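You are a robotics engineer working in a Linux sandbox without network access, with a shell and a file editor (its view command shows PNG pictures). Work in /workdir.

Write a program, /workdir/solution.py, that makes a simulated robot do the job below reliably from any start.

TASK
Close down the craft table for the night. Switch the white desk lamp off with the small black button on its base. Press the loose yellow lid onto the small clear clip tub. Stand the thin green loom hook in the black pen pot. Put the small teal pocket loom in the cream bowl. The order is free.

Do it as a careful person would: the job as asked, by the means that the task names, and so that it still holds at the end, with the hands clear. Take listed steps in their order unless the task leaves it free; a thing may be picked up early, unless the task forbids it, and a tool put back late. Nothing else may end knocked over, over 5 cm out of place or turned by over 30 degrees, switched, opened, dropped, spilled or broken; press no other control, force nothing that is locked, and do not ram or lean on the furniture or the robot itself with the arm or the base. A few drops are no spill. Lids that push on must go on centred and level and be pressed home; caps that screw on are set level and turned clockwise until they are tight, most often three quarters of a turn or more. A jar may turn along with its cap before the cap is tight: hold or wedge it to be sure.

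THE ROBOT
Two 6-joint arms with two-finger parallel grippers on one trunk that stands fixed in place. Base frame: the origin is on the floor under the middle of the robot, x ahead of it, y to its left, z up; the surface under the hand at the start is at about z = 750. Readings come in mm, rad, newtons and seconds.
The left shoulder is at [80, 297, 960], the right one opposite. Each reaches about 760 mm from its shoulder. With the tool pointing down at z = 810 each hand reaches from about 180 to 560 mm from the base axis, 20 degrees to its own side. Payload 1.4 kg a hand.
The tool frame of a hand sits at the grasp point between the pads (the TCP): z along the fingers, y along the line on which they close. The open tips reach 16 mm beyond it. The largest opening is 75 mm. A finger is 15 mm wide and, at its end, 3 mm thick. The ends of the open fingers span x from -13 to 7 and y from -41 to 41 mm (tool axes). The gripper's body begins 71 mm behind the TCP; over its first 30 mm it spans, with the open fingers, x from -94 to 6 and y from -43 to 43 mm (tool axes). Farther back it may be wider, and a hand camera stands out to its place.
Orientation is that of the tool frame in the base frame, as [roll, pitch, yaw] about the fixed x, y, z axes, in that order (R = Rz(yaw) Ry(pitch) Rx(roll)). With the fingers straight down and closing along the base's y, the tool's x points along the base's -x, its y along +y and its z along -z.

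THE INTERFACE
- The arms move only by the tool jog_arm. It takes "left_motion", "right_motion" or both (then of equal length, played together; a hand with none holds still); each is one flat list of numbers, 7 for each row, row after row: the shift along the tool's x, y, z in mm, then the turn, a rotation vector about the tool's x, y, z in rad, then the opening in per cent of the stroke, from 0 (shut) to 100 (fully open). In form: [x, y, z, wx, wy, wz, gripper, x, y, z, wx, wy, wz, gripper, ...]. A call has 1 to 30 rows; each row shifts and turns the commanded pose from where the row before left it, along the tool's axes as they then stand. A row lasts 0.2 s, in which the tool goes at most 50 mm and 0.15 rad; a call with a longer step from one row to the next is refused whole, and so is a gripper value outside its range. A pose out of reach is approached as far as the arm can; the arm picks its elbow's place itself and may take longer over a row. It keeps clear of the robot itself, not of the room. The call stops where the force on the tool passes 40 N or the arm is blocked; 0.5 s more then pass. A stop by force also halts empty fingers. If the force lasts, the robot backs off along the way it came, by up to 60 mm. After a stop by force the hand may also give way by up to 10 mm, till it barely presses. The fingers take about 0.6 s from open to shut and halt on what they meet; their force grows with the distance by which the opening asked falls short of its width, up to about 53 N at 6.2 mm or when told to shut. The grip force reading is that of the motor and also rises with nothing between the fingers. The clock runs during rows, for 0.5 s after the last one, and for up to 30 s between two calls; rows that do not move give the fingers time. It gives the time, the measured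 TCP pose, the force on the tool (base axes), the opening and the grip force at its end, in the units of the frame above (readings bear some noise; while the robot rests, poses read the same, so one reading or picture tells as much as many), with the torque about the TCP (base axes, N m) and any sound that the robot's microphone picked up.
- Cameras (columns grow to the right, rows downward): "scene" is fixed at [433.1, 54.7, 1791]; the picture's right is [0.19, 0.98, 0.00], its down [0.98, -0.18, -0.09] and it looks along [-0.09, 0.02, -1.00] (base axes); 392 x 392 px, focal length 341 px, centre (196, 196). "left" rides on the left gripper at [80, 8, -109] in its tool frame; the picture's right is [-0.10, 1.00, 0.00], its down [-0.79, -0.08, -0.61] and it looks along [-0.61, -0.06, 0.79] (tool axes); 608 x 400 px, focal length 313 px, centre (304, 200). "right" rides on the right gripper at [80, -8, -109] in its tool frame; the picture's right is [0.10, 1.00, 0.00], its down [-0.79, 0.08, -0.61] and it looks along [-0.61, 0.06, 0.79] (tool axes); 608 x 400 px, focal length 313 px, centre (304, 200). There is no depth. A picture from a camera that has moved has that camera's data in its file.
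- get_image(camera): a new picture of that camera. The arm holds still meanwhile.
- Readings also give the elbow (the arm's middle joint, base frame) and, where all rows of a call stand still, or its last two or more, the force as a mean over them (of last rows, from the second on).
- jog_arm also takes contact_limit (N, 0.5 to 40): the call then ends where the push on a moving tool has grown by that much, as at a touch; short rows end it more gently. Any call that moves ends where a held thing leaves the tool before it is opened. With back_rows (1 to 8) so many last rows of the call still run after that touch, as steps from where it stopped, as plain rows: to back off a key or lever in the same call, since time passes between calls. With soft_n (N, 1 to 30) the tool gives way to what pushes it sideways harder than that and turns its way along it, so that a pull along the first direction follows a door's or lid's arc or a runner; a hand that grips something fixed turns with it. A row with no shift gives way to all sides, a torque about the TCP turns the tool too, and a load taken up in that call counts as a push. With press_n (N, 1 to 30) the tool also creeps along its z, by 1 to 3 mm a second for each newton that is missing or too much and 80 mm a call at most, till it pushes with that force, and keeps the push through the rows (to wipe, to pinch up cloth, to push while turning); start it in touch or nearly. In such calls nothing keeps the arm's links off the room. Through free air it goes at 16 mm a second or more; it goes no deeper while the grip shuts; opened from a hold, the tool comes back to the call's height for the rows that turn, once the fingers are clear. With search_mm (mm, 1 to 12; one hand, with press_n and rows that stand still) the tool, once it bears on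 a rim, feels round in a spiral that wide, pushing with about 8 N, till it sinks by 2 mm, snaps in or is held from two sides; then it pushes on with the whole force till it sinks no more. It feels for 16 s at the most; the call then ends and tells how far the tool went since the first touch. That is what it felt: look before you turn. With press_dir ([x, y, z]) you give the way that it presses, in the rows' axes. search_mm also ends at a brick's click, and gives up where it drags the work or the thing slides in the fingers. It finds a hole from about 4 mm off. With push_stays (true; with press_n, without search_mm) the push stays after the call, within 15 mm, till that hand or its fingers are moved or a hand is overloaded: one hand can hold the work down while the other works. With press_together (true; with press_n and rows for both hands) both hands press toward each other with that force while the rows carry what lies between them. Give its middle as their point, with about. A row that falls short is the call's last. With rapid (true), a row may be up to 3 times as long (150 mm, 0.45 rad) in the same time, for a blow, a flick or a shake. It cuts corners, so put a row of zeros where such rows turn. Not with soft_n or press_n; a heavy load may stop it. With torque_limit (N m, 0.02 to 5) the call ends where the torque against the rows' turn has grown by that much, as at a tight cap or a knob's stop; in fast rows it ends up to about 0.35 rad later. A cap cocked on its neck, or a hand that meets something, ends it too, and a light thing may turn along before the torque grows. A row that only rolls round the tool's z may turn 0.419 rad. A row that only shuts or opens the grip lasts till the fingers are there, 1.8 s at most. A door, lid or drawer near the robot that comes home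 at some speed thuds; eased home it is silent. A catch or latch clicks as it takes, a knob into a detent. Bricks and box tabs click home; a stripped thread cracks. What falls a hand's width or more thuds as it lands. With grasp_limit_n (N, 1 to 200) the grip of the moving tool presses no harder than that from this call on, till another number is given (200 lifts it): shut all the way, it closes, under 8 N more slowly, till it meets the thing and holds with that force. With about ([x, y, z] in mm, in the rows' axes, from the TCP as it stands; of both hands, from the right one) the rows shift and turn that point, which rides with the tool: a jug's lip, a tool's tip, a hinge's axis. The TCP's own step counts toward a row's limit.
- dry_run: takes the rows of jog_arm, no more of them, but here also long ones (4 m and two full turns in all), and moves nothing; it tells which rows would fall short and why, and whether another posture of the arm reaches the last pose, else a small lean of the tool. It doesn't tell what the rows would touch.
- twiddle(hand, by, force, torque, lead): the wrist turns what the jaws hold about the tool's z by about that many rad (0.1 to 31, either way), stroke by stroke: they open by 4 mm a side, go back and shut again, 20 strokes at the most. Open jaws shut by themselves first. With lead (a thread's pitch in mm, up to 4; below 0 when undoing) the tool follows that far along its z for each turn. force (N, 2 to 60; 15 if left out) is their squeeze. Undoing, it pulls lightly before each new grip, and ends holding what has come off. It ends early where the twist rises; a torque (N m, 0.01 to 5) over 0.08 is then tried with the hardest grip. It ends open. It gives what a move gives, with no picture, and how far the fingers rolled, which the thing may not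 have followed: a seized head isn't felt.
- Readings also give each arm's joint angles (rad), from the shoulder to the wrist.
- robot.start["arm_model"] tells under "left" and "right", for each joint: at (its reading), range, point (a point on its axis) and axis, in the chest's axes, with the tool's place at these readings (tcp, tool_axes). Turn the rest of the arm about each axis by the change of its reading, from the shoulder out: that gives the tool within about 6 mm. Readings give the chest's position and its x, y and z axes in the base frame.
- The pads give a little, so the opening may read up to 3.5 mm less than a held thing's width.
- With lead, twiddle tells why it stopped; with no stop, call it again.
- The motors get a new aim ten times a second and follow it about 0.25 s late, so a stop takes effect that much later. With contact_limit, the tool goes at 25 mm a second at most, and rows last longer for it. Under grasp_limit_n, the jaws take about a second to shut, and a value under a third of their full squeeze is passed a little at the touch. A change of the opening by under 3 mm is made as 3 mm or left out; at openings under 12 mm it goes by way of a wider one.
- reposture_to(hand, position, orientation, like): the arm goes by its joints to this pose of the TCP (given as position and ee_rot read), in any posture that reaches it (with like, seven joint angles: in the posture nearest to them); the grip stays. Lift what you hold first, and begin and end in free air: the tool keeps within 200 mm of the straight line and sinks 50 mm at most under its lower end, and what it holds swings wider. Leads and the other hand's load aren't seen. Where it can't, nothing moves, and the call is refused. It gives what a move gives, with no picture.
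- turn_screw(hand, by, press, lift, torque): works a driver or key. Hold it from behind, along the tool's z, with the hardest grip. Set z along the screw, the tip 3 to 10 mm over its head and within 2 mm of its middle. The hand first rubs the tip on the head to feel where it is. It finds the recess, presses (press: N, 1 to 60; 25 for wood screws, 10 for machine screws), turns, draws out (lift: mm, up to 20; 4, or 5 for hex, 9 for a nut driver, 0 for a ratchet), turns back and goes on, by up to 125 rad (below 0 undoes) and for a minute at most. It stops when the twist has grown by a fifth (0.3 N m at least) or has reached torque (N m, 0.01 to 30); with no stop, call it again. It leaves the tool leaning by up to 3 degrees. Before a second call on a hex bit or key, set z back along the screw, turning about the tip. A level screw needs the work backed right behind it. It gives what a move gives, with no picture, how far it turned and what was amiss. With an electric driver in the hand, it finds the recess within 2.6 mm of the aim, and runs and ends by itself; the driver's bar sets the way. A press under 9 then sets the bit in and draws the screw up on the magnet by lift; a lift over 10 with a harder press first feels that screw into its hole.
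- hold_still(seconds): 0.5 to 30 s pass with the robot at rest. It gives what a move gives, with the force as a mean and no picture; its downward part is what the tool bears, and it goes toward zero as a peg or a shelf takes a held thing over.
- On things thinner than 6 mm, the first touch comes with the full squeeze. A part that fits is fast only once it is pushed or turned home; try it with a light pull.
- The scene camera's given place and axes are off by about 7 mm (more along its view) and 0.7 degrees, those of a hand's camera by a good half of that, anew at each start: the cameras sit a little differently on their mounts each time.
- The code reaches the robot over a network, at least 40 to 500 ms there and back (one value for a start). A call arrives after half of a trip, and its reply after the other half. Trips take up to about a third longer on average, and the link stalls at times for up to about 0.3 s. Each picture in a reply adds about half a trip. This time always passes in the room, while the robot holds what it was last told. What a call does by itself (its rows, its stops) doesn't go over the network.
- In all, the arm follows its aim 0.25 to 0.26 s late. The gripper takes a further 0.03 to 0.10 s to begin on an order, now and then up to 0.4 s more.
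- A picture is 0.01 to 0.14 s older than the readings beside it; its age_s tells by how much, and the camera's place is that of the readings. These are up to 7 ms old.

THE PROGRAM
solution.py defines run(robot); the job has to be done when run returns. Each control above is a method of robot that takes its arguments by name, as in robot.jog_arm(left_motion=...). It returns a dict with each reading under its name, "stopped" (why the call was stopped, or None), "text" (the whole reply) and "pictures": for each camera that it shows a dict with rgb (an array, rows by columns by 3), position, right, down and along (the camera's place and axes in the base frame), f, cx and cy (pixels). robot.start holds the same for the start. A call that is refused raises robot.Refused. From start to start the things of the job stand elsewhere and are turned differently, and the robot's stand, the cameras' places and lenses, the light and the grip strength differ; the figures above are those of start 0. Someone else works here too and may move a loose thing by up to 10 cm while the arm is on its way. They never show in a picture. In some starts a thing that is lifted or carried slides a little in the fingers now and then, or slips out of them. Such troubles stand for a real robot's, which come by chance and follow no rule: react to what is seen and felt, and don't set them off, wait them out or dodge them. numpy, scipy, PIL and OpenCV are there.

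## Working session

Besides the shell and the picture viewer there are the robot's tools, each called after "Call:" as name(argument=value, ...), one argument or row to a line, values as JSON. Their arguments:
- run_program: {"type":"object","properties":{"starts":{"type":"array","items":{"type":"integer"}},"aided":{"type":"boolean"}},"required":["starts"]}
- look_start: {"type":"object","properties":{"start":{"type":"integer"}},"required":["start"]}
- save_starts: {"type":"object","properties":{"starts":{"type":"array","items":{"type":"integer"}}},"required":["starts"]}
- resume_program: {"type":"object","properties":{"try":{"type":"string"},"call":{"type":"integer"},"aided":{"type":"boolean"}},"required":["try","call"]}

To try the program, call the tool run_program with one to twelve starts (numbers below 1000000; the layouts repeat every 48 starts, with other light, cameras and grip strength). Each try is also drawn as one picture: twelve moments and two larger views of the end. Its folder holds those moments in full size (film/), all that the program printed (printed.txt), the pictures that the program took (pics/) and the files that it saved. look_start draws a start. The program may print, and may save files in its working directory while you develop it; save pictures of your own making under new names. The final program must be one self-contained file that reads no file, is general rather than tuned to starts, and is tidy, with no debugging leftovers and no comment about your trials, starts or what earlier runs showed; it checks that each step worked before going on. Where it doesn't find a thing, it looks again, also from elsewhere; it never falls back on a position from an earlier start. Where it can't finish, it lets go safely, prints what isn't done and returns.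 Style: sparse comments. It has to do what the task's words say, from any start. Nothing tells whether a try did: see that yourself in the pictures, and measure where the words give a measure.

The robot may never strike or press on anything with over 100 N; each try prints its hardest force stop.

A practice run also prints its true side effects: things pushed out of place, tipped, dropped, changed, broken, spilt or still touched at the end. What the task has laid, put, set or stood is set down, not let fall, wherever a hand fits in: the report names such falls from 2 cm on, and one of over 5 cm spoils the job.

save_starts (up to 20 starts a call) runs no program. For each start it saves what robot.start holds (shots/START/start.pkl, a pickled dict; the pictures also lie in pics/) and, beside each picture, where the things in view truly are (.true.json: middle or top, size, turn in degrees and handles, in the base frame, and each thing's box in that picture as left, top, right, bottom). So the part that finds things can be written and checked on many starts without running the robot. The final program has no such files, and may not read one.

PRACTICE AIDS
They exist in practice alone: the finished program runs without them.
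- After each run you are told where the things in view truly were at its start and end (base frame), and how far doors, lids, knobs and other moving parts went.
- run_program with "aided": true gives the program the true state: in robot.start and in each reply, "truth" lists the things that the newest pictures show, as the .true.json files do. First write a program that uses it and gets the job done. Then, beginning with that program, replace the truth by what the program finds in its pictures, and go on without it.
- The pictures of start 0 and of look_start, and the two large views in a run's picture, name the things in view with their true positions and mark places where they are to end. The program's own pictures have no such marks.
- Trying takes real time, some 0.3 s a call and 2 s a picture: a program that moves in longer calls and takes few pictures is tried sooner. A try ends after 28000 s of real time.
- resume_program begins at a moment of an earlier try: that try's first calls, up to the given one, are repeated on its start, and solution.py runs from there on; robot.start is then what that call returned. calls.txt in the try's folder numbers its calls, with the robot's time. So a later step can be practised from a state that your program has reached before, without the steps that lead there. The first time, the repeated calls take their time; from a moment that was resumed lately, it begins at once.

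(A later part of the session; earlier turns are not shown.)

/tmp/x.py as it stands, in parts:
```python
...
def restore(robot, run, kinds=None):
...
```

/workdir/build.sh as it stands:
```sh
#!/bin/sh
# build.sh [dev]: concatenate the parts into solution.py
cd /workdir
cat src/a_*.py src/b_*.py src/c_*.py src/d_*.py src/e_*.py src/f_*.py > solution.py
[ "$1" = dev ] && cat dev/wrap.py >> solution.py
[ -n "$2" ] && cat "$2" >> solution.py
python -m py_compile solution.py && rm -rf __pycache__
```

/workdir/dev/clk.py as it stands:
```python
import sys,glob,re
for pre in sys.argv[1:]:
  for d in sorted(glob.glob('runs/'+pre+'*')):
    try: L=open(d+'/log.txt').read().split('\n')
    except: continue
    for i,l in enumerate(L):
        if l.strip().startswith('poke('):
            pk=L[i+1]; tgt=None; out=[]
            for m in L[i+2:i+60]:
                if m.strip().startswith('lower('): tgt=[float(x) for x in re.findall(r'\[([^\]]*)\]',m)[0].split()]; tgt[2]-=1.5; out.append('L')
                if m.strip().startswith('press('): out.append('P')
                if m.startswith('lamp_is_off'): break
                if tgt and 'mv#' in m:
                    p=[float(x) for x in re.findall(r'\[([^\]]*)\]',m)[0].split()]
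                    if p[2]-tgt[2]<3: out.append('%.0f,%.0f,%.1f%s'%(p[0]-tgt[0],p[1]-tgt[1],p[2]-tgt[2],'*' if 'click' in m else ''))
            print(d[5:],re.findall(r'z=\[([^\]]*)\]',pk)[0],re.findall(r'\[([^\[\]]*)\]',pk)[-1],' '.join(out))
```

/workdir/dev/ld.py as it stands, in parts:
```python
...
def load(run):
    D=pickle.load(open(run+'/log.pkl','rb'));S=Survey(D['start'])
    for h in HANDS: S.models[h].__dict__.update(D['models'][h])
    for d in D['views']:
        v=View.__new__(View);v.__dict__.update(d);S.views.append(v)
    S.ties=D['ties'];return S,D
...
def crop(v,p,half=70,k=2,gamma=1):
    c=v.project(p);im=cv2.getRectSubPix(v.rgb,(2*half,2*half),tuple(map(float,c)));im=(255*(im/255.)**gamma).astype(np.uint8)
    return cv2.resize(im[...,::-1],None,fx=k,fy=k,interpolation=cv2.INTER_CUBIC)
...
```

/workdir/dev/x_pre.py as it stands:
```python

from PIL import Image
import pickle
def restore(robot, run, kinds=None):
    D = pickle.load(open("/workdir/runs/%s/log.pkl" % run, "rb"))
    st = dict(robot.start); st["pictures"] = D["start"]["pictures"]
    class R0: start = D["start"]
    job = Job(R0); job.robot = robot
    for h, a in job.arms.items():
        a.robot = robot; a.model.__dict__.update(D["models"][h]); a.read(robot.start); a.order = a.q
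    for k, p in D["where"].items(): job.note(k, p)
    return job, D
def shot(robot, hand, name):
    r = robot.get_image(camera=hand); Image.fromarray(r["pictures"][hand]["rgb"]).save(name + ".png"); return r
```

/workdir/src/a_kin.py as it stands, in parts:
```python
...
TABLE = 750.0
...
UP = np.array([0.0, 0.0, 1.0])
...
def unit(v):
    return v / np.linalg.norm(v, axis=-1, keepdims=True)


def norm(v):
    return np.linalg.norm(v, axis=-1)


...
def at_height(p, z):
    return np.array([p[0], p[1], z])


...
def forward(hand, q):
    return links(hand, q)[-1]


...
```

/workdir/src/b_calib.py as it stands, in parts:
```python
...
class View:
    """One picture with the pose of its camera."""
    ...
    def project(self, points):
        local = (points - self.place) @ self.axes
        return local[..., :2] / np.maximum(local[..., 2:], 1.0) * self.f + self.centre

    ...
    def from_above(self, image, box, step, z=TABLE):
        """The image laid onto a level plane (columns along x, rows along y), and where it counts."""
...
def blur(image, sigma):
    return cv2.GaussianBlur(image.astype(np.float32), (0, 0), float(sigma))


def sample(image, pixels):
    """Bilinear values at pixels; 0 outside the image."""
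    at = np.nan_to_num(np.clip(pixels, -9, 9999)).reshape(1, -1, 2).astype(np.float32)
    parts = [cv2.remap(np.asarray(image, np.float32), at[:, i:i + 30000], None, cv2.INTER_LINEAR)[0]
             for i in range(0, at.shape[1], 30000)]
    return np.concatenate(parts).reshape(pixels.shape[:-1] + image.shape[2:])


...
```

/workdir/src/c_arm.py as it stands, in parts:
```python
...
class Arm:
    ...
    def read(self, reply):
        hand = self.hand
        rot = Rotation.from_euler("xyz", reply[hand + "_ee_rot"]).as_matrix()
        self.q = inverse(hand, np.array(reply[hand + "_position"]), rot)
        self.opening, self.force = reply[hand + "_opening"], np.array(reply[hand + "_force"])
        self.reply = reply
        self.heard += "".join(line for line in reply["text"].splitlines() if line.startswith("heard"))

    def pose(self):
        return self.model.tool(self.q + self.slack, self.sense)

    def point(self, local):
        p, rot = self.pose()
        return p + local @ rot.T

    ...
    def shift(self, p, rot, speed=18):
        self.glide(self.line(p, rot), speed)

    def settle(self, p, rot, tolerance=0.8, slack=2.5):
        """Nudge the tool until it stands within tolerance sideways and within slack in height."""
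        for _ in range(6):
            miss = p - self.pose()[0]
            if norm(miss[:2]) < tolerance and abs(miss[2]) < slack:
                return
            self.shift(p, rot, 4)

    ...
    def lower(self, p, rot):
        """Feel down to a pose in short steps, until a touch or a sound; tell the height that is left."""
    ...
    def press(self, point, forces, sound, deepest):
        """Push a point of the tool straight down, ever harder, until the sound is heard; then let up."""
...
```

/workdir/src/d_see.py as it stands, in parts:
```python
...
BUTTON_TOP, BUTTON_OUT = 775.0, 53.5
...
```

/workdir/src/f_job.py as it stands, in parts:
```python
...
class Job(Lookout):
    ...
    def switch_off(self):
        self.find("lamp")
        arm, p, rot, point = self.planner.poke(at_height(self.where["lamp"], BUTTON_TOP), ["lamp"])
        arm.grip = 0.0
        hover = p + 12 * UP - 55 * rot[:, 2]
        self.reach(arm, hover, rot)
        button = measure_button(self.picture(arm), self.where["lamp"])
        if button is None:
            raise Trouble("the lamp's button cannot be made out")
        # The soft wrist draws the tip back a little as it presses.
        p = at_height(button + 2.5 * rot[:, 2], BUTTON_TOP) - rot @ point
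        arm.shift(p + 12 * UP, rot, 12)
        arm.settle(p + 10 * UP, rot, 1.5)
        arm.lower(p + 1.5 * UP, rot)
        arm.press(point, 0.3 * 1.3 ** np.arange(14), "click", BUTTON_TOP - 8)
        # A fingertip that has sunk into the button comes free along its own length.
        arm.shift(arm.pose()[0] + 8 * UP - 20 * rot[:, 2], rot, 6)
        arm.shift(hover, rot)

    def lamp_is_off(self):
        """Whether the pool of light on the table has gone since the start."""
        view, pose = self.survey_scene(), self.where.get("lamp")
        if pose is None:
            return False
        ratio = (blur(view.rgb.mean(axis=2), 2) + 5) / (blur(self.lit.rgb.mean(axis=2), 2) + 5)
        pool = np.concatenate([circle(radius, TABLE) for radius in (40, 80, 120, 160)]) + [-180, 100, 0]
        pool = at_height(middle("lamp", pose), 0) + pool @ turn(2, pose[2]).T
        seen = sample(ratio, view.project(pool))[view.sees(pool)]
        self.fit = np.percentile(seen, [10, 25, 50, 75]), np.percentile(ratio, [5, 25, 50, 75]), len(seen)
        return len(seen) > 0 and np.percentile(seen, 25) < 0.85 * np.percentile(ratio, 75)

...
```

View /workdir/dev/m.png

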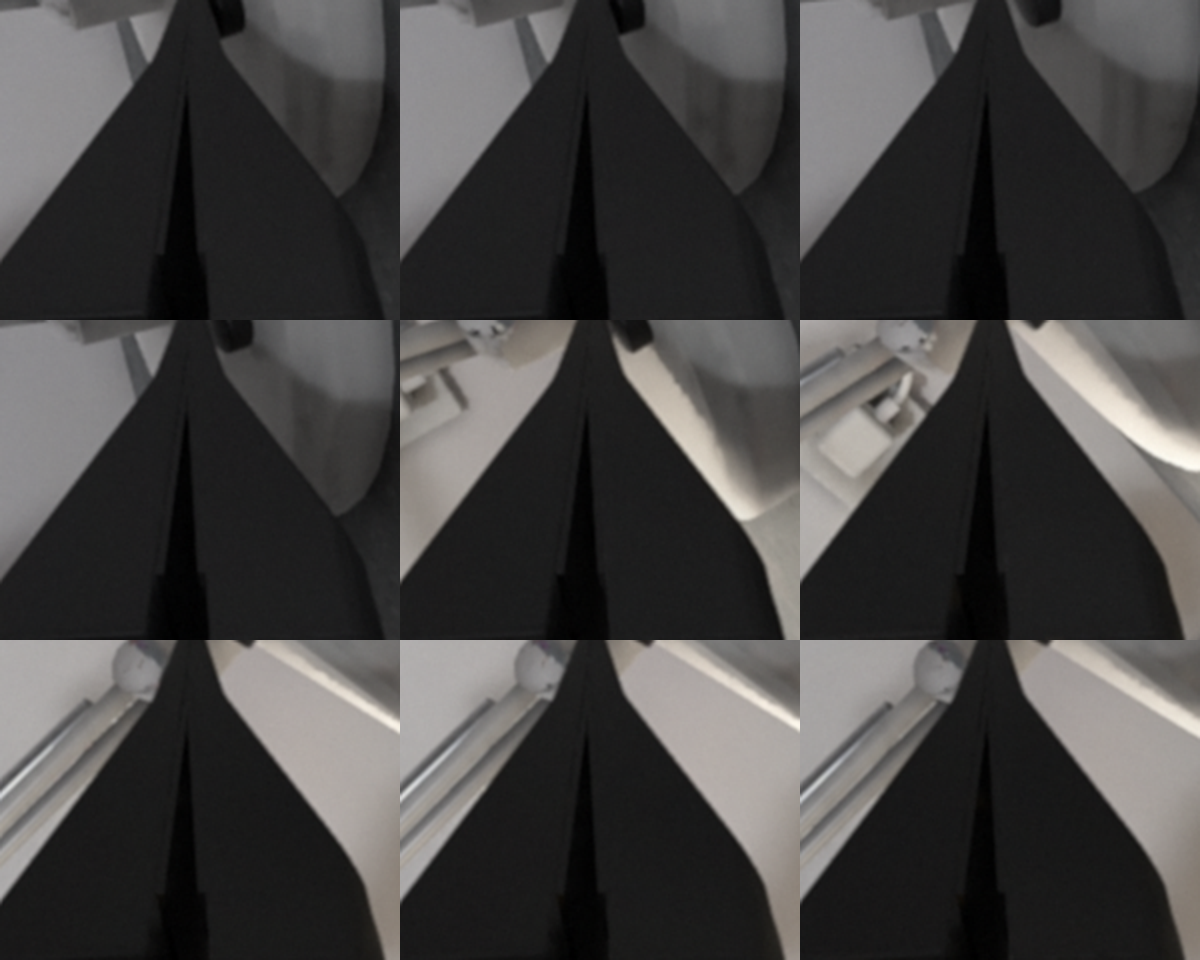

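```bash
cd /workdir; python - <<'E'
from PIL import Image
import glob
fs=sorted(glob.glob('/workdir/runs/022_start27/pics/*left.png'))[:3]+sorted(glob.glob('/workdir/runs/021_start27/pics/*left.png'))[1:4]
ims=[Image.open(f).crop((260,135,350,205)).point(lambda v:min(255,int(255*(v/255)**0.5))).resize((450,350),Image.BICUBIC) for f in fs]
W=Image.new('RGB',(1350,700))
for i,m in enumerate(ims): W.paste(m,(450*(i%3),350*(i//3)))
W.save('/workdir/dev/m.png')
E
grep -n -A22 "^def measure_button" src/d_see.py; grep -n "BUTTON" src/d_see.py
```

```text
246:def measure_button(view, near):
247-    count, labels, stats, centres = cv2.connectedComponentsWithStats(((dark_spot(view) > 0.5) & (view.free > 0)).astype(np.uint8))
248-    spots = view.on_plane(centres, BUTTON_TOP - 2)[:, :2]
249-    for label in np.flatnonzero((norm(spots - near[:2]) < 25) & (stats[:, 4] > 40) & (stats[:, 4] < 2500)):
250-        fit = fit_outline(view, labels == label, lambda p: SHAPES["button"] + [*p, BUTTON_TOP], spots[label], np.full(2, 20))
251-        if fit:
252-            return np.r_[fit[0], near[2]]
253-    return None
254-
255-
256-def measure(views, kind, near, known=None):
257-    """A thing's pose from pictures of the place near, or None."""
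258-    if kind == "hook":
259-        return consensus([seen for view in views for seen in spot_hook(view, known)], 2 * np.pi)
260-    if kind in HUES:
261-        return consensus([seen for view in views for seen in spot_flat(view, kind)], np.pi)
262-    if kind == "pot":
263-        return measure_pot(views, near)
264-    return measure_lamp(views, near) if kind == "lamp" else measure_ring(views, kind, near)
265-
266-
267-def middle(kind, pose):
268-    return pose[:2] + {"hook": HOOK_LENGTH / 2, "lamp": BUTTON_OUT}.get(kind, 0) * heading(pose[2])[:2]
9:BUTTON_TOP, BUTTON_OUT = 775.0, 53.5
239:    spots = blur(mean_map(views, dark_spot, box, 1, BUTTON_TOP - 2), 4)
241:    spots[np.abs(np.hypot(*(np.indices(spots.shape) - 70)) - BUTTON_OUT) > 9] = 0
248:    spots = view.on_plane(centres, BUTTON_TOP - 2)[:, :2]
250:        fit = fit_outline(view, labels == label, lambda p: SHAPES["button"] + [*p, BUTTON_TOP], spots[label], np.full(2, 20))
268:    return pose[:2] + {"hook": HOOK_LENGTH / 2, "lamp": BUTTON_OUT}.get(kind, 0) * heading(pose[2])[:2]
```

View /workdir/dev/m.png

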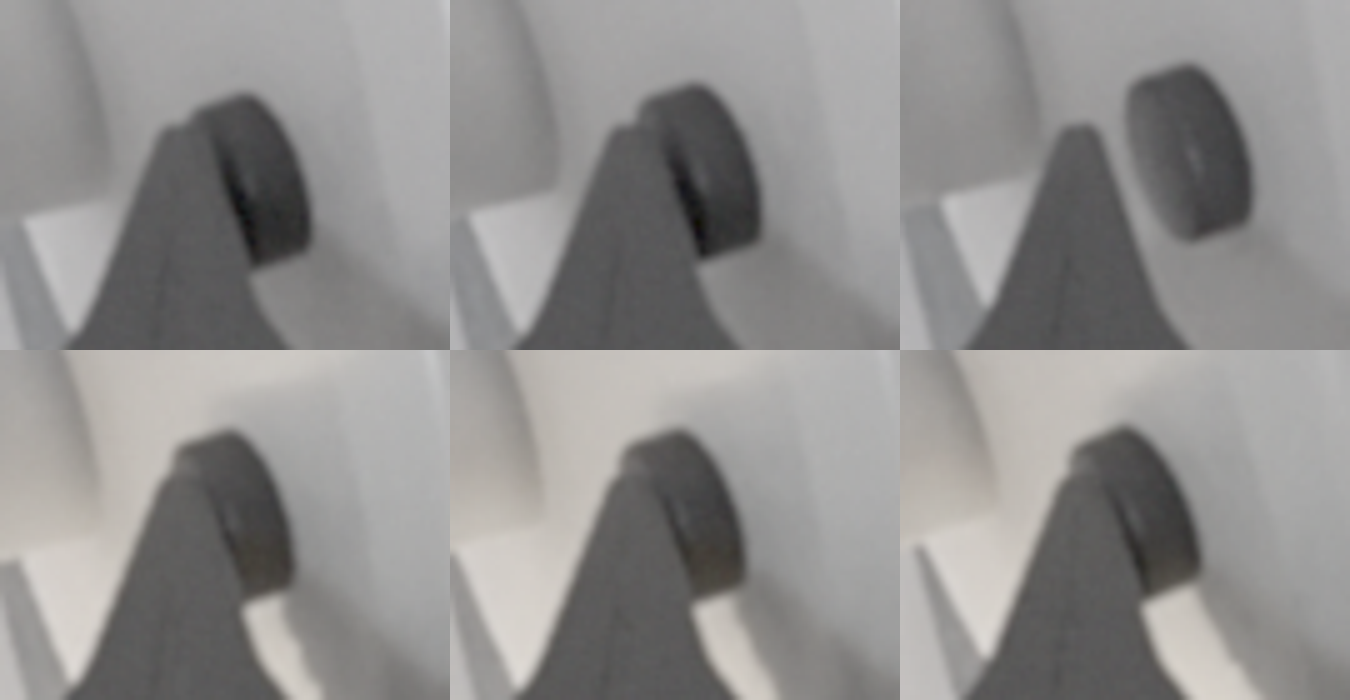

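```bash
cd /workdir; python dev/clk.py 013 015 016 017 018 | cut -c1-260; grep -n '"button"' src/d_see.py
```

```text
013_start1  0.74 -0.2  -0.64  0.   -2.94 15.7  L -0,1,1.2 P -1,2,-1.1* 1,3,0.7
013_start10  0.74 -0.19 -0.64  7.5  0.  15.7 L -2,1,0.1 P -4,1,-1.7 -11,3,-8.2* -8,1,-3.4
013_start3  0.8  -0.33 -0.5  -0.   -2.97 15.7  L -0,1,-0.8 P -1,-1,-3.4* 0,-1,-1.3
013_start4  0.76  0.1  -0.64  0.   -2.94 15.7  L -2,0,1.1 P -3,0,-2.5* -2,0,0.1
013_start5  0.74 -0.19 -0.64  0.   -2.94 15.7  L -1,0,0.5 P -3,0,-1.8* -2,0,0.7
013_start6  0.73 -0.24 -0.64  0.   -2.94 15.7  L 2,-0,3.0 -1,1,0.1 P -3,1,-2.6* -2,1,-1.3
013_start8  0.88  0.23 -0.42 -0.    2.97 15.7  L -0,1,1.9 P -1,0,-3.2* -1,1,-2.0 -4,-1,0.4 -9,0,2.4 -10,-2,2.5 -11,-8,-2.7* -10,-7,0.5
013_start8  0.84  0.22 -0.5  -0.    2.97 15.7  L 1,-1,2.5 1,0,2.7 -1,-0,-0.6 P -2,-0,-3.7* -1,-0,-0.3
013_start9  0.68 -0.18 -0.71  7.5  0.  15.7 L -0,0,2.1 -0,0,2.1 -1,0,0.6 P -3,2,-4.0* -2,2,-3.2
015_start11  0.74 -0.21 -0.64  0.   -2.94 15.7  L -0,-0,1.7 P -0,1,1.3 -1,2,0.2 -0,2,0.5 -1,2,-0.3 -1,2,-0.6 -1,2,-0.8 -1,2,-1.4* 0,3,-0.2
015_start12  0.73 -0.24 -0.64  0.   -2.94 15.7  L -3,2,1.1 P -4,2,-0.9 -6,2,-3.1 -6,2,-3.5 -6,4,-3.9 -6,4,-2.9 -8,4,-5.1 -8,4,-4.5
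015_start12  0.73 -0.24 -0.64  0.   -2.94 15.7  L 1,0,2.7 0,0,2.8 -1,-0,-1.2 P -3,1,-4.2 -3,1,-4.5 -2,2,-4.5 -2,2,-5.0 -1,3,-4.3
015_start12  0.73 -0.24 -0.64  0.   -2.94 15.7  L -1,1,-0.1 P -3,1,-1.1 -3,1,-1.4 -4,1,-1.8 -3,2,-1.1 -4,2,-1.7 -5,1,-1.9 -5,0,-2.1* -5,-1,-1.2
015_start17  0.86  0.1  -0.5  -0.   -2.97 15.7  L 0,-0,2.8 -0,0,2.4 -0,0,-0.6 P 0,1,-1.9 1,0,-1.2 1,-0,-1.7 1,-0,-2.0 1,-1,-1.9 2,-3,-2.6 1,-3,-3.1* 2,-2,-2.1
015_start18  0.74 -0.18 -0.64  7.5  0.  15.7 L -3,1,1.9 P -3,2,1.5 -4,2,0.2 -3,2,-0.2 -3,2,-0.7 -3,2,-1.1 -3,2,-1.2 -3,1,-1.6 -3,2,-2.1* -2,2,-1.0
015_start19  0.93  0.11 -0.34  0.   -2.98 15.7  L 0,-2,2.0 P -1,-1,-0.2 -0,-2,-0.5 -0,-2,-2.0 -1,-2,-2.2 -1,-2,-2.5 -1,-2,-2.2 -1,-2,-3.0 -1,-3,-4.6* -1,-3,-1.5
015_start7  0.82 -0.05 -0.57  7.5  0.  15.7 L -3,1,0.1 P -3,1,-1.4 -3,0,-1.5 -3,0,-1.0 -2,0,-1.4 -2,0,-1.5 -2,0,-2.2* -1,0,-0.9
017_start13  0.73 -0.25 -0.64  0.   -2.94 15.7  L -0,0,0.6 P -1,1,-1.7 -1,1,-2.1 -1,1,-1.8 -1,1,-1.6 -1,1,-2.4 -1,1,-3.0* -0,0,-1.3
017_start14  0.67 -0.22 -0.71  0.   -2.92 15.7  L 2,0,2.9 -1,0,-2.0* P -1,0,-1.9
017_start15  0.66 -0.24 -0.71  7.5  0.  15.7 L -1,0,2.7 -1,0,0.4 P -1,1,-0.6 -2,0,-1.1 -2,0,-1.2 -2,0,-2.0 -2,1,-2.7* -1,1,-1.1
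017_start16  0.68 -0.2  -0.71  7.5  0.  15.7 L -0,1,-0.6 P -0,1,-0.8 -1,1,-0.6 -1,1,-0.8 -1,1,-0.9 -1,1,-1.0 -1,1,-1.8* -1,2,-1.1
017_start20  0.74 -0.18 -0.64  7.5  0.  15.7 L -3,1,2.3 -5,1,0.7 P -7,-0,-0.5 -9,0,-1.4 -10,1,-3.4 -14,1,-6.1 -15,0,-7.4 -14,-0,-4.9
017_start20  0.74 -0.18 -0.64  7.5  0.  15.7 L -1,-1,2.8 1,1,1.7 P 1,1,1.0 -1,-0,-2.5* -0,0,-2.0
017_start21  0.85 -0.19 -0.5  -0.   -2.97 15.7  L -1,2,0.6 P -2,1,-0.7 -2,0,-1.0 -3,-0,-1.7 -3,-1,-1.6 -2,-2,-1.9 -3,-2,-2.8 -2,-2,-3.7* -2,-4,-0.9
017_start23  0.74 -0.18 -0.64  7.5  0.  15.7 L -1,2,2.5 3,-2,3.0 0,0,-0.9* P 0,0,-0.7
017_start24  0.75 -0.14 -0.64  7.5  0.  15.7 L -1,0,1.0 P -2,1,-1.3 -0,1,-1.3 -0,0,-1.5 0,0,-2.4* 2,0,-1.1
018_start25  0.88 -0.22 -0.42 -0.    2.97 15.7  L -3,-0,2.5 -0,0,-0.0 P -1,0,-1.6 -0,1,-2.2 -0,1,-2.1 -0,1,-2.1 1,1,-2.9* 2,0,-1.2
018_start26  0.74 -0.18 -0.64  7.5  0.  15.7 L 0,1,1.6 P -0,1,-0.4 -2,1,-3.0 -1,1,-3.5 -1,1,-4.2 -0,0,-4.7* 2,-1,-4.4*
018_start26  0.74 -0.18 -0.64  7.5  0.  15.7 L -4,2,2.5 -1,2,-2.6 P -0,1,-1.9 -1,1,-2.4 -1,0,-3.1 -0,0,-2.7 -0,-0,-3.2 -0,-0,-4.3* 0,0,-2.1
018_start27  0.9  -0.14 -0.42 -0.    2.97 15.7  L -1,0,2.8 -0,-1,2.3 -0,-0,1.0 P -1,-0,-0.6 -1,0,-2.8 -0,-0,-2.5 -1,-0,-3.6 1,-0,-3.5* 2,-0,-2.6
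018_start28  0.74 -0.21 -0.64  7.5  0.  15.7 L -5,2,0.8 P -6,2,1.0 -8,3,0.2 -11,2,-3.1 -14,3,-5.4 -15,4,-7.1 -15,4,-5.8
018_start28  0.74 -0.21 -0.64  7.5  0.  15.7 L -1,0,2.7 -0,1,-0.1 P 0,1,-3.6* 2,0,-2.0
018_start29  0.88 -0.21 -0.42 -0.    2.97 15.7  L -1,0,0.2 P -1,-0,-0.3 -2,-1,-2.3 -2,-1,-1.9 -2,-1,-2.0 -2,-1,-2.4 -2,-1,-2.8 -3,-1,-3.6* -2,-1,-0.8
018_start31  0.86  0.09 -0.5  -0.   -2.97 15.7  L -0,-1,2.3* P -0,-1,2.4
018_start33  0.82  0.04 -0.57  7.5  0.  15.7 L 1,0,2.2 1,1,2.5 1,-1,1.2 P 0,-2,0.6 -1,-3,-0.9 -2,-3,-1.4 -2,-4,-1.5 -3,-4,-2.4* -2,-3,-0.9
018_start35  0.81  0.1  -0.57  7.5  0.  15.7 L -3,-1,1.8 P -6,-0,-2.1 -6,0,-3.0 -7,1,-5.4 -9,1,-7.0 -8,2,-7.5 -8,2,-7.4 -9,3,-8.0 -8,5,-6.6
018_start35  0.81  0.1  -0.57  7.5  0.  15.7 L 1,-0,1.8 P 2,-0,2.2 0,-0,-1.8 1,0,-3.2 2,0,-3.4 2,-0,-3.5 2,1,-3.8 3,1,-3.9* 4,1,-3.1
21:          "button": np.r_[circle(7.0, -5, 20), circle(7.0, -0.7, 20), circle(6.2, 0, 20)]}
250:        fit = fit_outline(view, labels == label, lambda p: SHAPES["button"] + [*p, BUTTON_TOP], spots[label], np.full(2, 20))
```

```bash
cd /workdir; cat dev/ed.py; python - <<'E'
exec(open('/workdir/dev/ed.py').read())
s=open('src/f_job.py').read()
a=s.index("        # The soft wrist draws the tip back a little as it presses.")
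b=s.index("    def lamp_is_off")
s=s[:a]+'''        # The soft wrist draws a steep fingertip back a little as it presses.
        outward = unit(at_height(rot[:, 2], 0))
        p = at_height(button, BUTTON_TOP) + np.interp(-rot[2, 2], (0.45, 0.6), (0, 2.5)) * outward - rot @ point
        arm.shift(p + 12 * UP, rot, 12)
        for _ in range(3):
            arm.settle(p + 10 * UP, rot, 1.5)
            arm.lower(p + 1.5 * UP, rot)
            if arm.heard or norm((arm.pose()[0] - p)[:2]) < 3:
                break
        arm.press(point, 0.3 * 1.3 ** np.arange(14), "click", BUTTON_TOP - 8)
        # A finger that is drawn back over the button would drag the lamp along, so it lifts off forward.
        for _ in range(3):
            if arm.point(point)[2] < BUTTON_TOP + 6:
                arm.shift(arm.pose()[0] + 14 * UP + 4 * outward, rot, 6)
        arm.shift(hover, rot)

'''+s[b:]
open('src/f_job.py','w').write(s)
E
cat > dev/x_s.py <<'E'
def run(robot):
    job, D = restore(robot, RUN)
    for i in range(8):
        job.switch_off(); arm = min(job.arms.values(), key=lambda a: a.pose()[0][2])
        r = robot.get_image(camera=arm.hand); b = {t["name"]: t for t in r["truth"]}.get("desk lamp switch", {})
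        print(b.get("centre"), b.get("axis"), arm.heard.count("click"))
RUN = "018_start27"
E
cat dev/x_pre.py dev/x_s.py > /tmp/x.py; ./build.sh no /tmp/x.py; grep -n -B3 -A30 "thud" runs/018_start31/log.txt | head -70 | cut -c1-200
```

```text
def sub(f, a, b, n=1):
    f='/workdir/'+f if not f.startswith('/') else f
    s=open(f).read(); assert s.count(a)>=1, (f,a); assert n!=1 or s.count(a)==1,(f,a,s.count(a)); open(f,'w').write(s.replace(a,b))
def cut(f, a, b, new):
    f='/workdir/'+f
    s=open(f).read(); i=s.index(a); j=s.index(b,i+1) if b else len(s); open(f,'w').write(s[:i]+new+s[j:])
474-    => 0.11 5.0s
475-   let_go(right, Hold(hook [28.8  0.  18.2] tilt 20)) #220
476-    set_grip(right, 18.50) #220
477:     mv#221 r t421 [ 312.3 -209.2  768.7] F [-1.8 -1.6  0.1] o18.7 g0 lag [ 7  6 -4 -1  4  4] >> None ['heard: thud, thud']
478-    mv#222 r t423 [ 309.9 -209.3  823.1] F [ 1.2  0.4 -2.6] o18.7 g0 lag [  0  -2 -15   6   2   0]
479-  find(hook) #222
480-   inspect(hook, [ 310. -175.]) #222
481-    look(hook, [ 310. -175.], []) #222
482-     mv#223 r t426 [ 315.2 -175.6  937.8] F [-6.1 -3.7 -1.6] o75.0 g0 lag [  7  10 -11   3   6   2]
483-     pic 41 right ties 0 slack [0. 0. 0. 0. 0. 0.]
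484-     => [view] 4.2s
485-    measure([view], hook, [ 310. -175.]) #224
486-    look(hook, [ 310. -175.], [view]) #224
487-     mv#225 r t429 [ 221.3 -173.1  913.4] F [2.3 0.2 1.1] o75.0 g0 lag [ 9  2 -2 -3  6 10]
488-     pic 42 right ties 0 slack [0. 0. 0. 0. 0. 0.]
489-     => [view] 3.4s
490-    measure([view, view], hook, [ 310. -175.]) #226
491-    => False 7.7s
492-   look(hook, [ 370. -175.], [], 1.30) #226
493-    mv#227 r t432 [ 270.  -217.8 1008.1] F [-1.3  0.2  0.7] o75.0 g0 lag [ -4  15 -15   3  -4 -10]
494-    pic 43 right ties 0 slack [0. 0. 0. 0. 0. 0.]
495-    => [view] 3.5s
496-   look(hook, [ 310. -115.], [], 1.30) #228
497-    mv#229 r t435 [ 226.6 -184.7 1006.2] F [ 0.  -1.9 -1.2] o75.0 g0 lag [  1   3  -4   0  -7 -11]
498-    pic 44 right ties 0 slack [0. 0. 0. 0. 0. 0.]
499-    => [view] 3.1s
500-   look(hook, [ 250. -175.], [], 1.30) #230
501-    mv#231 r t438 [ 201.6 -258.9 1011.6] F [-0.8  2.7 -0.1] o75.0 g0 lag [ -6  -3   9   1  -7 -11]
502-    pic 45 right ties 0 slack [0. 0. 0. 0. 0. 0.]
503-    => [view] 2.9s
504-   look(hook, [ 310. -235.], [], 1.30) #232
505-    mv#233 r t440 [ 233.8 -301.4 1009.9] F [-1.5  0.8 -2.2] o75.0 g0 lag [ 3  9 -8 -4  3  8]
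506-    pic 46 right ties 0 slack [0. 0. 0. 0. 0. 0.]
507-    => [view] 2.9s
```

Call:
resume_program(
  try="018_start27",
  call=28,
  aided=true,
)

```text
start 27: the program crashed; ended at 369 s after 185 calls; force stops 0; side effects: none; picture: runs/023_start27/film.png
truly, at the start (base frame, mm): desk lamp switch middle [770.0, 184.0, 772.0], slid to -0.0 (shut 0.0, open 2.0); clip tub middle [488.0, 369.0, 765.0], turned -146.0 degrees; spare loom hook middle [286.0, 207.0, 753.0], turned -76.0 degrees; pen pot top [276.0, 3.0, 754.0], turned -160.0 degrees; pocket loom middle [396.0, 26.0, 761.0], turned 138.0 degrees; sorting bowl top [377.0, -137.0, 757.0], turned 112.0 degrees; pencil middle [271.0, -29.0, 839.0], turned 81.0 degrees; pen middle [249.0, -6.0, 825.0], turned 22.0 degrees; pen middle [297.0, -16.0, 825.0], turned 136.0 degrees; pencil middle [281.0, 35.0, 839.0], turned -97.0 degrees; pen middle [253.0, 20.0, 825.0], turned -40.0 degrees; marker pen middle [292.0, 7.0, 821.0], turned -53.0 degrees; pen pot middle [276.0, 3.0, 799.0], turned -160.0 degrees; sorting bowl middle [377.0, -137.0, 769.0], turned 112.0 degrees; lid middle [590.0, 250.0, 755.0], turned -90.0 degrees
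truly, at the end (base frame, mm): desk lamp switch middle [770.0, 184.0, 772.0], slid to -0.0 (shut 0.0, open 2.0); clip tub middle [488.0, 369.0, 765.0], turned -146.0 degrees; pen pot top [276.0, 3.0, 754.0], turned -160.0 degrees; pocket loom middle [396.0, 26.0, 761.0], turned 138.0 degrees; sorting bowl top [377.0, -137.0, 757.0], turned 112.0 degrees; desk lamp middle [764.0, 269.0, 978.0], turned -143.0 degrees; lid middle [590.0, 250.0, 755.0], turned -90.0 degrees; desk lamp cord middle [967.0, 191.0, 794.0]; kitchen scale middle [350.0, -550.0, 759.0], turned -90.0 degrees; kitchen scale tare button middle [264.0, -605.0, 769.0], slid to -0.0 (shut 0.0, open 2.0); desk lamp plug middle [1038.0, 250.0, 880.0], turned -90.0 degrees; sorting bowl middle [377.0, -137.0, 769.0], turned 112.0 degrees; pencil middle [271.0, -29.0, 839.0], turned 81.0 degrees; peg loom middle [710.0, -183.0, 761.0], turned 81.0 degrees; pen middle [297.0, -16.0, 825.0], turned 136.0 degrees; pen middle [249.0, -6.0, 825.0], turned 22.0 degrees
truly, parts that move: desk lamp switch slides from 0 (shut) to 2 (open) mm: -0 at the start, -0 to 1.4 on the way, -0 at the end; kitchen scale tare button slides from 0 (shut) to 2 (open) mm: -0 at the start, -0 to -0 on the way, -0 at the end
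[770.0, 184.0, 772.0] [0.0, 0.0, -1.0] 1
[770.0, 184.0, 772.0] [0.0, 0.0, -1.0] 1
[770.0, 184.0, 772.0] [0.0, 0.0, -1.0] 1
[770.0, 184.0, 772.0] [0.0, 0.0, -1.0] 0
[770.0, 184.0, 772.0] [0.0, 0.0, -1.0] 1
[770.0, 184.0, 772.0] [0.0, 0.0, -1.0] 0
[770.0, 184.0, 772.0] [0.0, 0.0, -1.0] 1
Traceback (most recent call last):
  File "solution.py", line 1706, in run
    job.switch_off(); arm = min(job.arms.values(), key=lambda a: a.pose()[0][2])
    ~~~~~~~~~~~~~~^^
  File "solution.py", line 1619, in switch_off
    raise Trouble("the lamp's button cannot be made out")
<run_path>.Trouble: the lamp's button cannot be made out
```

```bash
cd /workdir; python - <<'E'
from PIL import Image
import glob
fs=sorted(glob.glob('/workdir/runs/023_start27/pics/*left.png'))
print(len(fs),[f[-12:-9] for f in fs])
fs=fs[-23:]
sel=fs[1::3]
ims=[Image.open(f).crop((230,80,400,210)).point(lambda v:min(255,int(255*(v/255)**0.6))).resize((340,260),Image.BICUBIC) for f in sel]
W=Image.new('RGB',(1360,520))
for i,m in enumerate(ims): W.paste(m,(340*(i%4),260*(i//4)))
W.save('/workdir/dev/m.png')
E
sed -n 1,60p src/d_see.py; grep -n -A14 "^def dark_spot" src/d_see.py
```

```text
23 ['042', '046', '083', '087', '091', '120', '124', '127', '150', '153', '157', '171', '175', '178', '199', '202', '207', '223', '225', '228', '245', '248', '251']

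# ---------------------------------------------------------------- finding things

HUES = {"lid": (19, 36), "loom": (74, 96), "hook": (46, 68)}
# Round things: radius and height of the bright line at the rim, and how well it must show.
RIMS = {"tub": (28.4, 779.0, 0.33), "bowl": (50.7, 786.0, 0.42), "lamp": (82.0, 765.0, 0.2)}
TABLE_BOX = np.array([100.0, -640, 960, 600])
HOOK_LENGTH, HOOK_RADIUS = 128.0, 3.3
BUTTON_TOP, BUTTON_OUT = 775.0, 53.5
POT_FLOOR, MARKER_TOP, PENCIL_TOP, PENCILS_APART = 754.0, 889.0, 925.0, 86.0


def circle(radius, z, count=48):
    angles = np.linspace(0, 2 * np.pi, count, endpoint=False)
    return np.c_[radius * np.cos(angles), radius * np.sin(angles), np.full(count, z)]


SHAPES = {"lid": np.r_[circle(31.8, 0.9), circle(32.1, 7.7), circle(31.3, 8.8)],
          "loom": np.concatenate([circle(r, z, 12) + [x, y, 0] for x in (-26.4, 26.4) for y in (-12.5, 12.5)
                                  for r, z in ((4.2, 2.5), (4.2, 5.9), (3.0, 7.4))]),
          "button": np.r_[circle(7.0, -5, 20), circle(7.0, -0.7, 20), circle(6.2, 0, 20)]}


def hued(view, kind):
    """Saturation wherever the picture has a thing's hue."""
    hue, saturation, value = cv2.split(cv2.cvtColor(cv2.GaussianBlur(view.rgb, (0, 0), 0.6), cv2.COLOR_RGB2HSV))
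    return saturation * ((hue >= HUES[kind][0]) & (hue <= HUES[kind][1]) & (value > 25) & (view.free > 0))


def reddish(view):
    r, g, b = np.moveaxis(blur(view.rgb, 0.6), 2, 0)
    return np.clip(10 * (r - g - 1.5 * np.abs(g - b)) / (r + 15) - 0.5, 0, 1)


def darkish(view):
    gray = view.rgb.mean(axis=2)
    return np.clip(1.6 - 2 * gray / np.median(gray[view.free > 0]), 0, 1)


def gaudy(view):
    return np.ptp(view.rgb, axis=2) > 0.3 * view.rgb.max(axis=2) + 8


def coloured(view, kind):
    """Masks of the patches that have a thing's colour, largest first."""
    saturation = hued(view, kind)
    count, labels, stats, _ = cv2.connectedComponentsWithStats((saturation > 50).astype(np.uint8))
    for label in 1 + np.argsort(-stats[1:, 4])[:5]:
        patch = labels == label
        level = np.percentile(saturation[patch], 70)
        if stats[label, 4] >= 30 and level > 68:
            patch &= saturation > 0.5 * level
            hull = cv2.convexHull(np.argwhere(patch)[:, ::-1].astype(np.int32))
            glare = cv2.fillConvexPoly(np.zeros_like(view.free), hull, 1) & view.free & (view.rgb[..., 1] > 235)
            yield patch | (glare > 0)


def uncut(view, width):
    return cv2.erode(view.free, np.ones((width, width), np.uint8), borderValue=0, borderType=cv2.BORDER_CONSTANT) > 0

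228:def dark_spot(view):
229-    gray = blur(view.rgb.mean(axis=2), 0.6)
230-    return np.clip(2 - 3 * gray / (cv2.morphologyEx(gray, cv2.MORPH_CLOSE, np.ones((45, 45), np.uint8)) + 1), 0, 1)
231-
232-
233-def measure_lamp(views, near):
234-    """The button's place and the heading from it to the middle of the lamp's base."""
235-    base = measure_ring(views, "lamp", near)
236-    if base is None:
237-        return None
238-    box = around(base, 70)
239-    spots = blur(mean_map(views, dark_spot, box, 1, BUTTON_TOP - 2), 4)
240-    spots = spots - blur(spots, 10)
241-    spots[np.abs(np.hypot(*(np.indices(spots.shape) - 70)) - BUTTON_OUT) > 9] = 0
242-    button = peaks(spots, box, 1, 1, 5)[0]
```

View /workdir/dev/m.png

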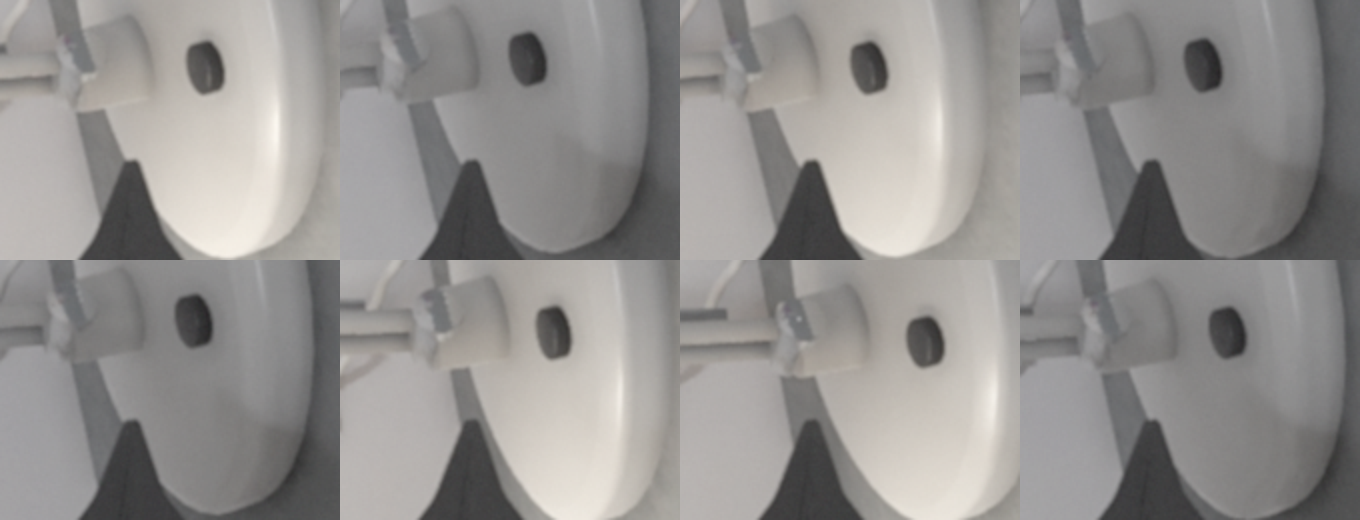

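```bash
cd /workdir; cat dev/rt.py | head -30; python - <<'E'
from PIL import Image
import glob
ims=[Image.open(glob.glob('/workdir/shots/%d/**/*scene.png'%i,recursive=True)[0]) for i in (31,4,17,27,8,19)]
W=Image.new('RGB',(392*3,784))
for i,m in enumerate(ims): W.paste(m,(392*(i%3),392*(i//3)))
W.save('/workdir/dev/m.png')
E
grep -n -A22 "def grain" src/b_calib.py
```

```text
exec(open('dev/ld.py').read())
class Fake:
    def __init__(s,st): s.start=st
def job_of(run):
    D=pickle.load(open(run+'/log.pkl','rb')); J=Job(Fake(D['start']))
    for h in HANDS: J.arms[h].model.__dict__.update(D['models'][h])
    for k,p in D['where'].items(): J.note(k,p)
    for a in J.arms.values(): a.q=J.stance(a,200,18)
    return J,D
if __name__=='__main__':
  rng=np.random.default_rng(1); res=[]
  for run in sys.argv[1:]:
    J,D=job_of('runs/'+run); arm=J.arms['left']
    Q=[v['q'] for v in D['views'][16:] if v['hand']=='left' and not len(v['load'])]+[arm.q]
    Q=[q for q in Q if J.room.clearance(arm,q[None])[0]>2]
    for a,b in itertools.combinations(Q,2):
        arm.q=a; t=time.time()
        try:
            r=J.room.route(arm,b); P=forward('left',np.concatenate([np.linspace(x,y,10) for x,y in zip(r,r[1:])]))[0]
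            res.append((len(r),time.time()-t,norm(np.diff(P,axis=0)).sum()-norm(P[0]-P[-1])))
        except Trouble: res.append((0,time.time()-t,0))
  res=np.array(res); print(np.bincount(res[:,0].astype(int)),'time mean %.2f max %.1f'%(res[:,1].mean(),res[:,1].max()),'detour',np.percentile(res[res[:,0]>2,2],[50,90,100]))
124:    def grain(self, box):
125-        """Band-passed top view of the bare table."""
126-        soft = blur(self.rgb, 2.0)
127-        colour = soft / (soft.sum(axis=2, keepdims=True) + 30)
128-        usual = np.median(colour[::6, ::6][self.free[::6, ::6] > 0], axis=0)
129-        dark = soft.sum(axis=2) < 0.3 * np.median(soft.sum(axis=2)[self.free > 0])
130-        tinted = ((norm(colour - usual) > 0.04) | dark).astype(np.float32)
131-        gray = np.log(blur(self.rgb.mean(axis=2), np.clip(130 / (self.place[2] - TABLE), 0.3, 1.2)) + 10)
132-        flat, valid, depth = self.from_above(np.dstack([gray, tinted]), box, 1.0)
133-        band = blur(flat[..., 0], 1.2) - blur(flat[..., 0], 5.0)
134-        bad = ~valid | (flat[..., 1] > 0.5) | (np.abs(band) > 0.055) | (depth > 480)
135-        good = cv2.dilate(bad.astype(np.uint8), np.ones((9, 9), np.uint8)) == 0
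136-        return band * good, good
137-
138-
139-def blur(image, sigma):
140-    return cv2.GaussianBlur(image.astype(np.float32), (0, 0), float(sigma))
141-
142-
143-def sample(image, pixels):
144-    """Bilinear values at pixels; 0 outside the image."""
145-    at = np.nan_to_num(np.clip(pixels, -9, 9999)).reshape(1, -1, 2).astype(np.float32)
146-    parts = [cv2.remap(np.asarray(image, np.float32), at[:, i:i + 30000], None, cv2.INTER_LINEAR)[0]
```

View /workdir/dev/m.png

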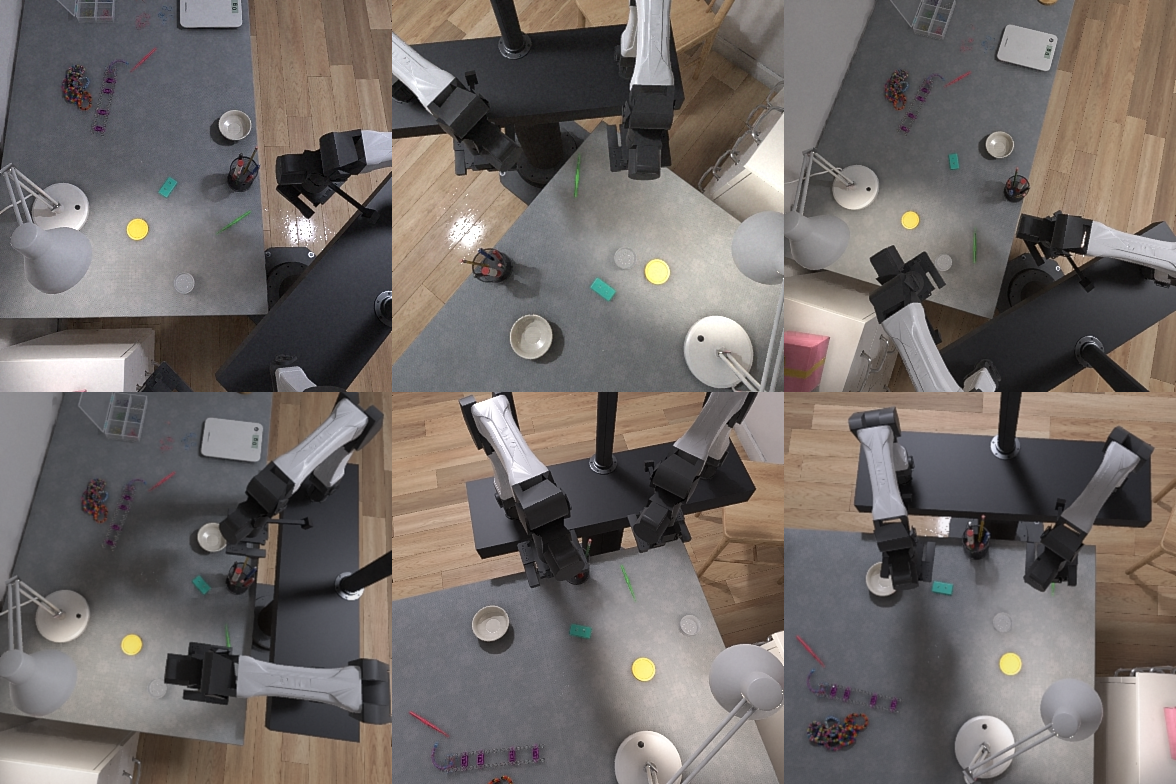

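```bash
cd /workdir; sed -n 76,123p src/b_calib.py; cat dev/ld.py; cat > dev/tb.py <<'E'
exec(open('dev/ld.py').read())
import glob,json
from PIL import Image
box=np.array([170,-420,640,480]); tiles=[]
for i in range(36):
    st=pickle.load(open('shots/%d/start.pkl'%i,'rb')); v=View(st['pictures']['scene'])
    T=json.load(open(glob.glob('shots/%d/**/*scene*.true.json'%i,recursive=True)[0])); T=T if isinstance(T,list) else T['things']
    P=np.array([t['centre'][:2] for t in T if t['name'] in('lid','clip tub','pocket loom','spare loom hook','sorting bowl','pen pot') and 'centre' in t])
    soft=blur(v.rgb,1); col=soft/(soft.sum(axis=2,keepdims=True)+30)
    between=np.array([a+(b-a)*t for a,b in itertools.combinations(P,2) for t in (0.3,0.5,0.7)])
    usual=np.median(sample(col,v.project(np.c_[between,np.full(len(between),TABLE)])),axis=0)
    flat,valid,_=v.from_above(np.dstack([norm(col-usual),v.rgb]).astype(np.float32),box,1.0)
    m=(flat[...,0]<0.04)&valid
    im=flat[...,1:].copy(); im[~m]=im[~m]*0.5+[120,0,0]
    tiles.append(cv2.resize(im.clip(0,255).astype(np.uint8),None,fx=0.25,fy=0.25,interpolation=cv2.INTER_AREA))
Image.fromarray(np.vstack([np.hstack(tiles[k:k+12]) for k in range(0,36,12)])).save('dev/m.png')
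E
python dev/tb.py
```

```text
        self.f, self.centre = picture["f"], np.array([picture["cx"], picture["cy"]]) - 0.5
        self.place, self.axes = camera_pose(picture)
        self.size = self.rgb.shape[1::-1]
        self.free = np.ones(self.rgb.shape[:2], np.uint8)
        self.slack = np.zeros(6)
        self.ties = 0

    def project(self, points):
        local = (points - self.place) @ self.axes
        return local[..., :2] / np.maximum(local[..., 2:], 1.0) * self.f + self.centre

    def local_rays(self, pixels):
        flat = (pixels - self.centre) / self.f
        return np.concatenate([flat, np.ones_like(flat[..., :1])], axis=-1)

    def rays(self, pixels):
        return self.local_rays(pixels) @ self.axes.T

    def on_plane(self, pixels, z):
        rays = self.rays(pixels)
        return self.place + rays * (z - self.place[2]) / np.minimum(rays[..., 2:], -0.02)

    def sees(self, points):
        return sample(self.free, self.project(points)) > 0.5

    def hide(self, points, grow):
        hull = cv2.convexHull(np.clip(self.project(points), -5000, 5000).astype(np.int32))
        cv2.fillConvexPoly(self.free, hull, 0)
        cv2.polylines(self.free, [hull], True, 0, 2 * grow)

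    def hide_balls(self, balls):
        for ball in balls:
            depth = (ball[:3] - self.place) @ self.axes[:, 2]
            if depth > 1.5 * ball[3]:
                self.hide(ball[:3] + ball[3] * CORNERS, 3)

    def from_above(self, image, box, step, z=TABLE):
        """The image laid onto a level plane (columns along x, rows along y), and where it counts."""
        x0, y0, x1, y1 = box
        size = int((x1 - x0) / step), int((y1 - y0) / step)
        lens = np.array([[self.f, 0, self.centre[0]], [0, self.f, self.centre[1]], [0, 0, 1]])
        warp = lens @ self.axes.T @ np.c_[np.eye(3)[:, :2] * step, [x0, y0, z] - self.place]
        flags = cv2.INTER_LINEAR | cv2.WARP_INVERSE_MAP
        flat = cv2.warpPerspective(image, warp, size, flags=flags, borderMode=cv2.BORDER_REPLICATE)
        valid = cv2.warpPerspective(self.free, warp, size, flags=cv2.WARP_INVERSE_MAP) > 0
        depth = warp[2, 0] * np.arange(size[0]) + warp[2, 1] * np.arange(size[1])[:, None] + warp[2, 2]
        return flat, valid & (depth > 20), depth

import sys,pickle,time,glob,os
for f in sorted(glob.glob('/workdir/src/[a-f]_*.py')): exec(compile(open(f).read(),f,'exec'))
sys.path.insert(0,'/workdir/dev');from mont import mont
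np.set_printoptions(precision=1,suppress=True,linewidth=190)
def load(run):
    D=pickle.load(open(run+'/log.pkl','rb'));S=Survey(D['start'])
    for h in HANDS: S.models[h].__dict__.update(D['models'][h])
    for d in D['views']:
        v=View.__new__(View);v.__dict__.update(d);S.views.append(v)
    S.ties=D['ties'];return S,D
RUNS=['runs/008_start%d'%s for s in (0,4,7,9,17,18,19,22,24,33)]
def crop(v,p,half=70,k=2,gamma=1):
    c=v.project(p);im=cv2.getRectSubPix(v.rgb,(2*half,2*half),tuple(map(float,c)));im=(255*(im/255.)**gamma).astype(np.uint8)
    return cv2.resize(im[...,::-1],None,fx=k,fy=k,interpolation=cv2.INTER_CUBIC)
def pics(run):
    D=pickle.load(open(run+'/log.pkl','rb'));V=[]
    for d in D['views']:
        v=View.__new__(View);v.__dict__.update(d);V.append(v)
    return V,D
def sheet(V,idx,sc=.6,cols=4,gamma=.75,out='dev/m.png'):
    ims=[]
    for i in idx:
        im=cv2.resize((255*(V[i].rgb/255.)**gamma).astype(np.uint8)[...,::-1].copy(),None,fx=sc,fy=sc,interpolation=cv2.INTER_AREA);cv2.putText(im,str(i),(3,16),0,.6,(0,0,255),2);ims.append(im)
    cv2.imwrite(out,mont(ims,cols))
```

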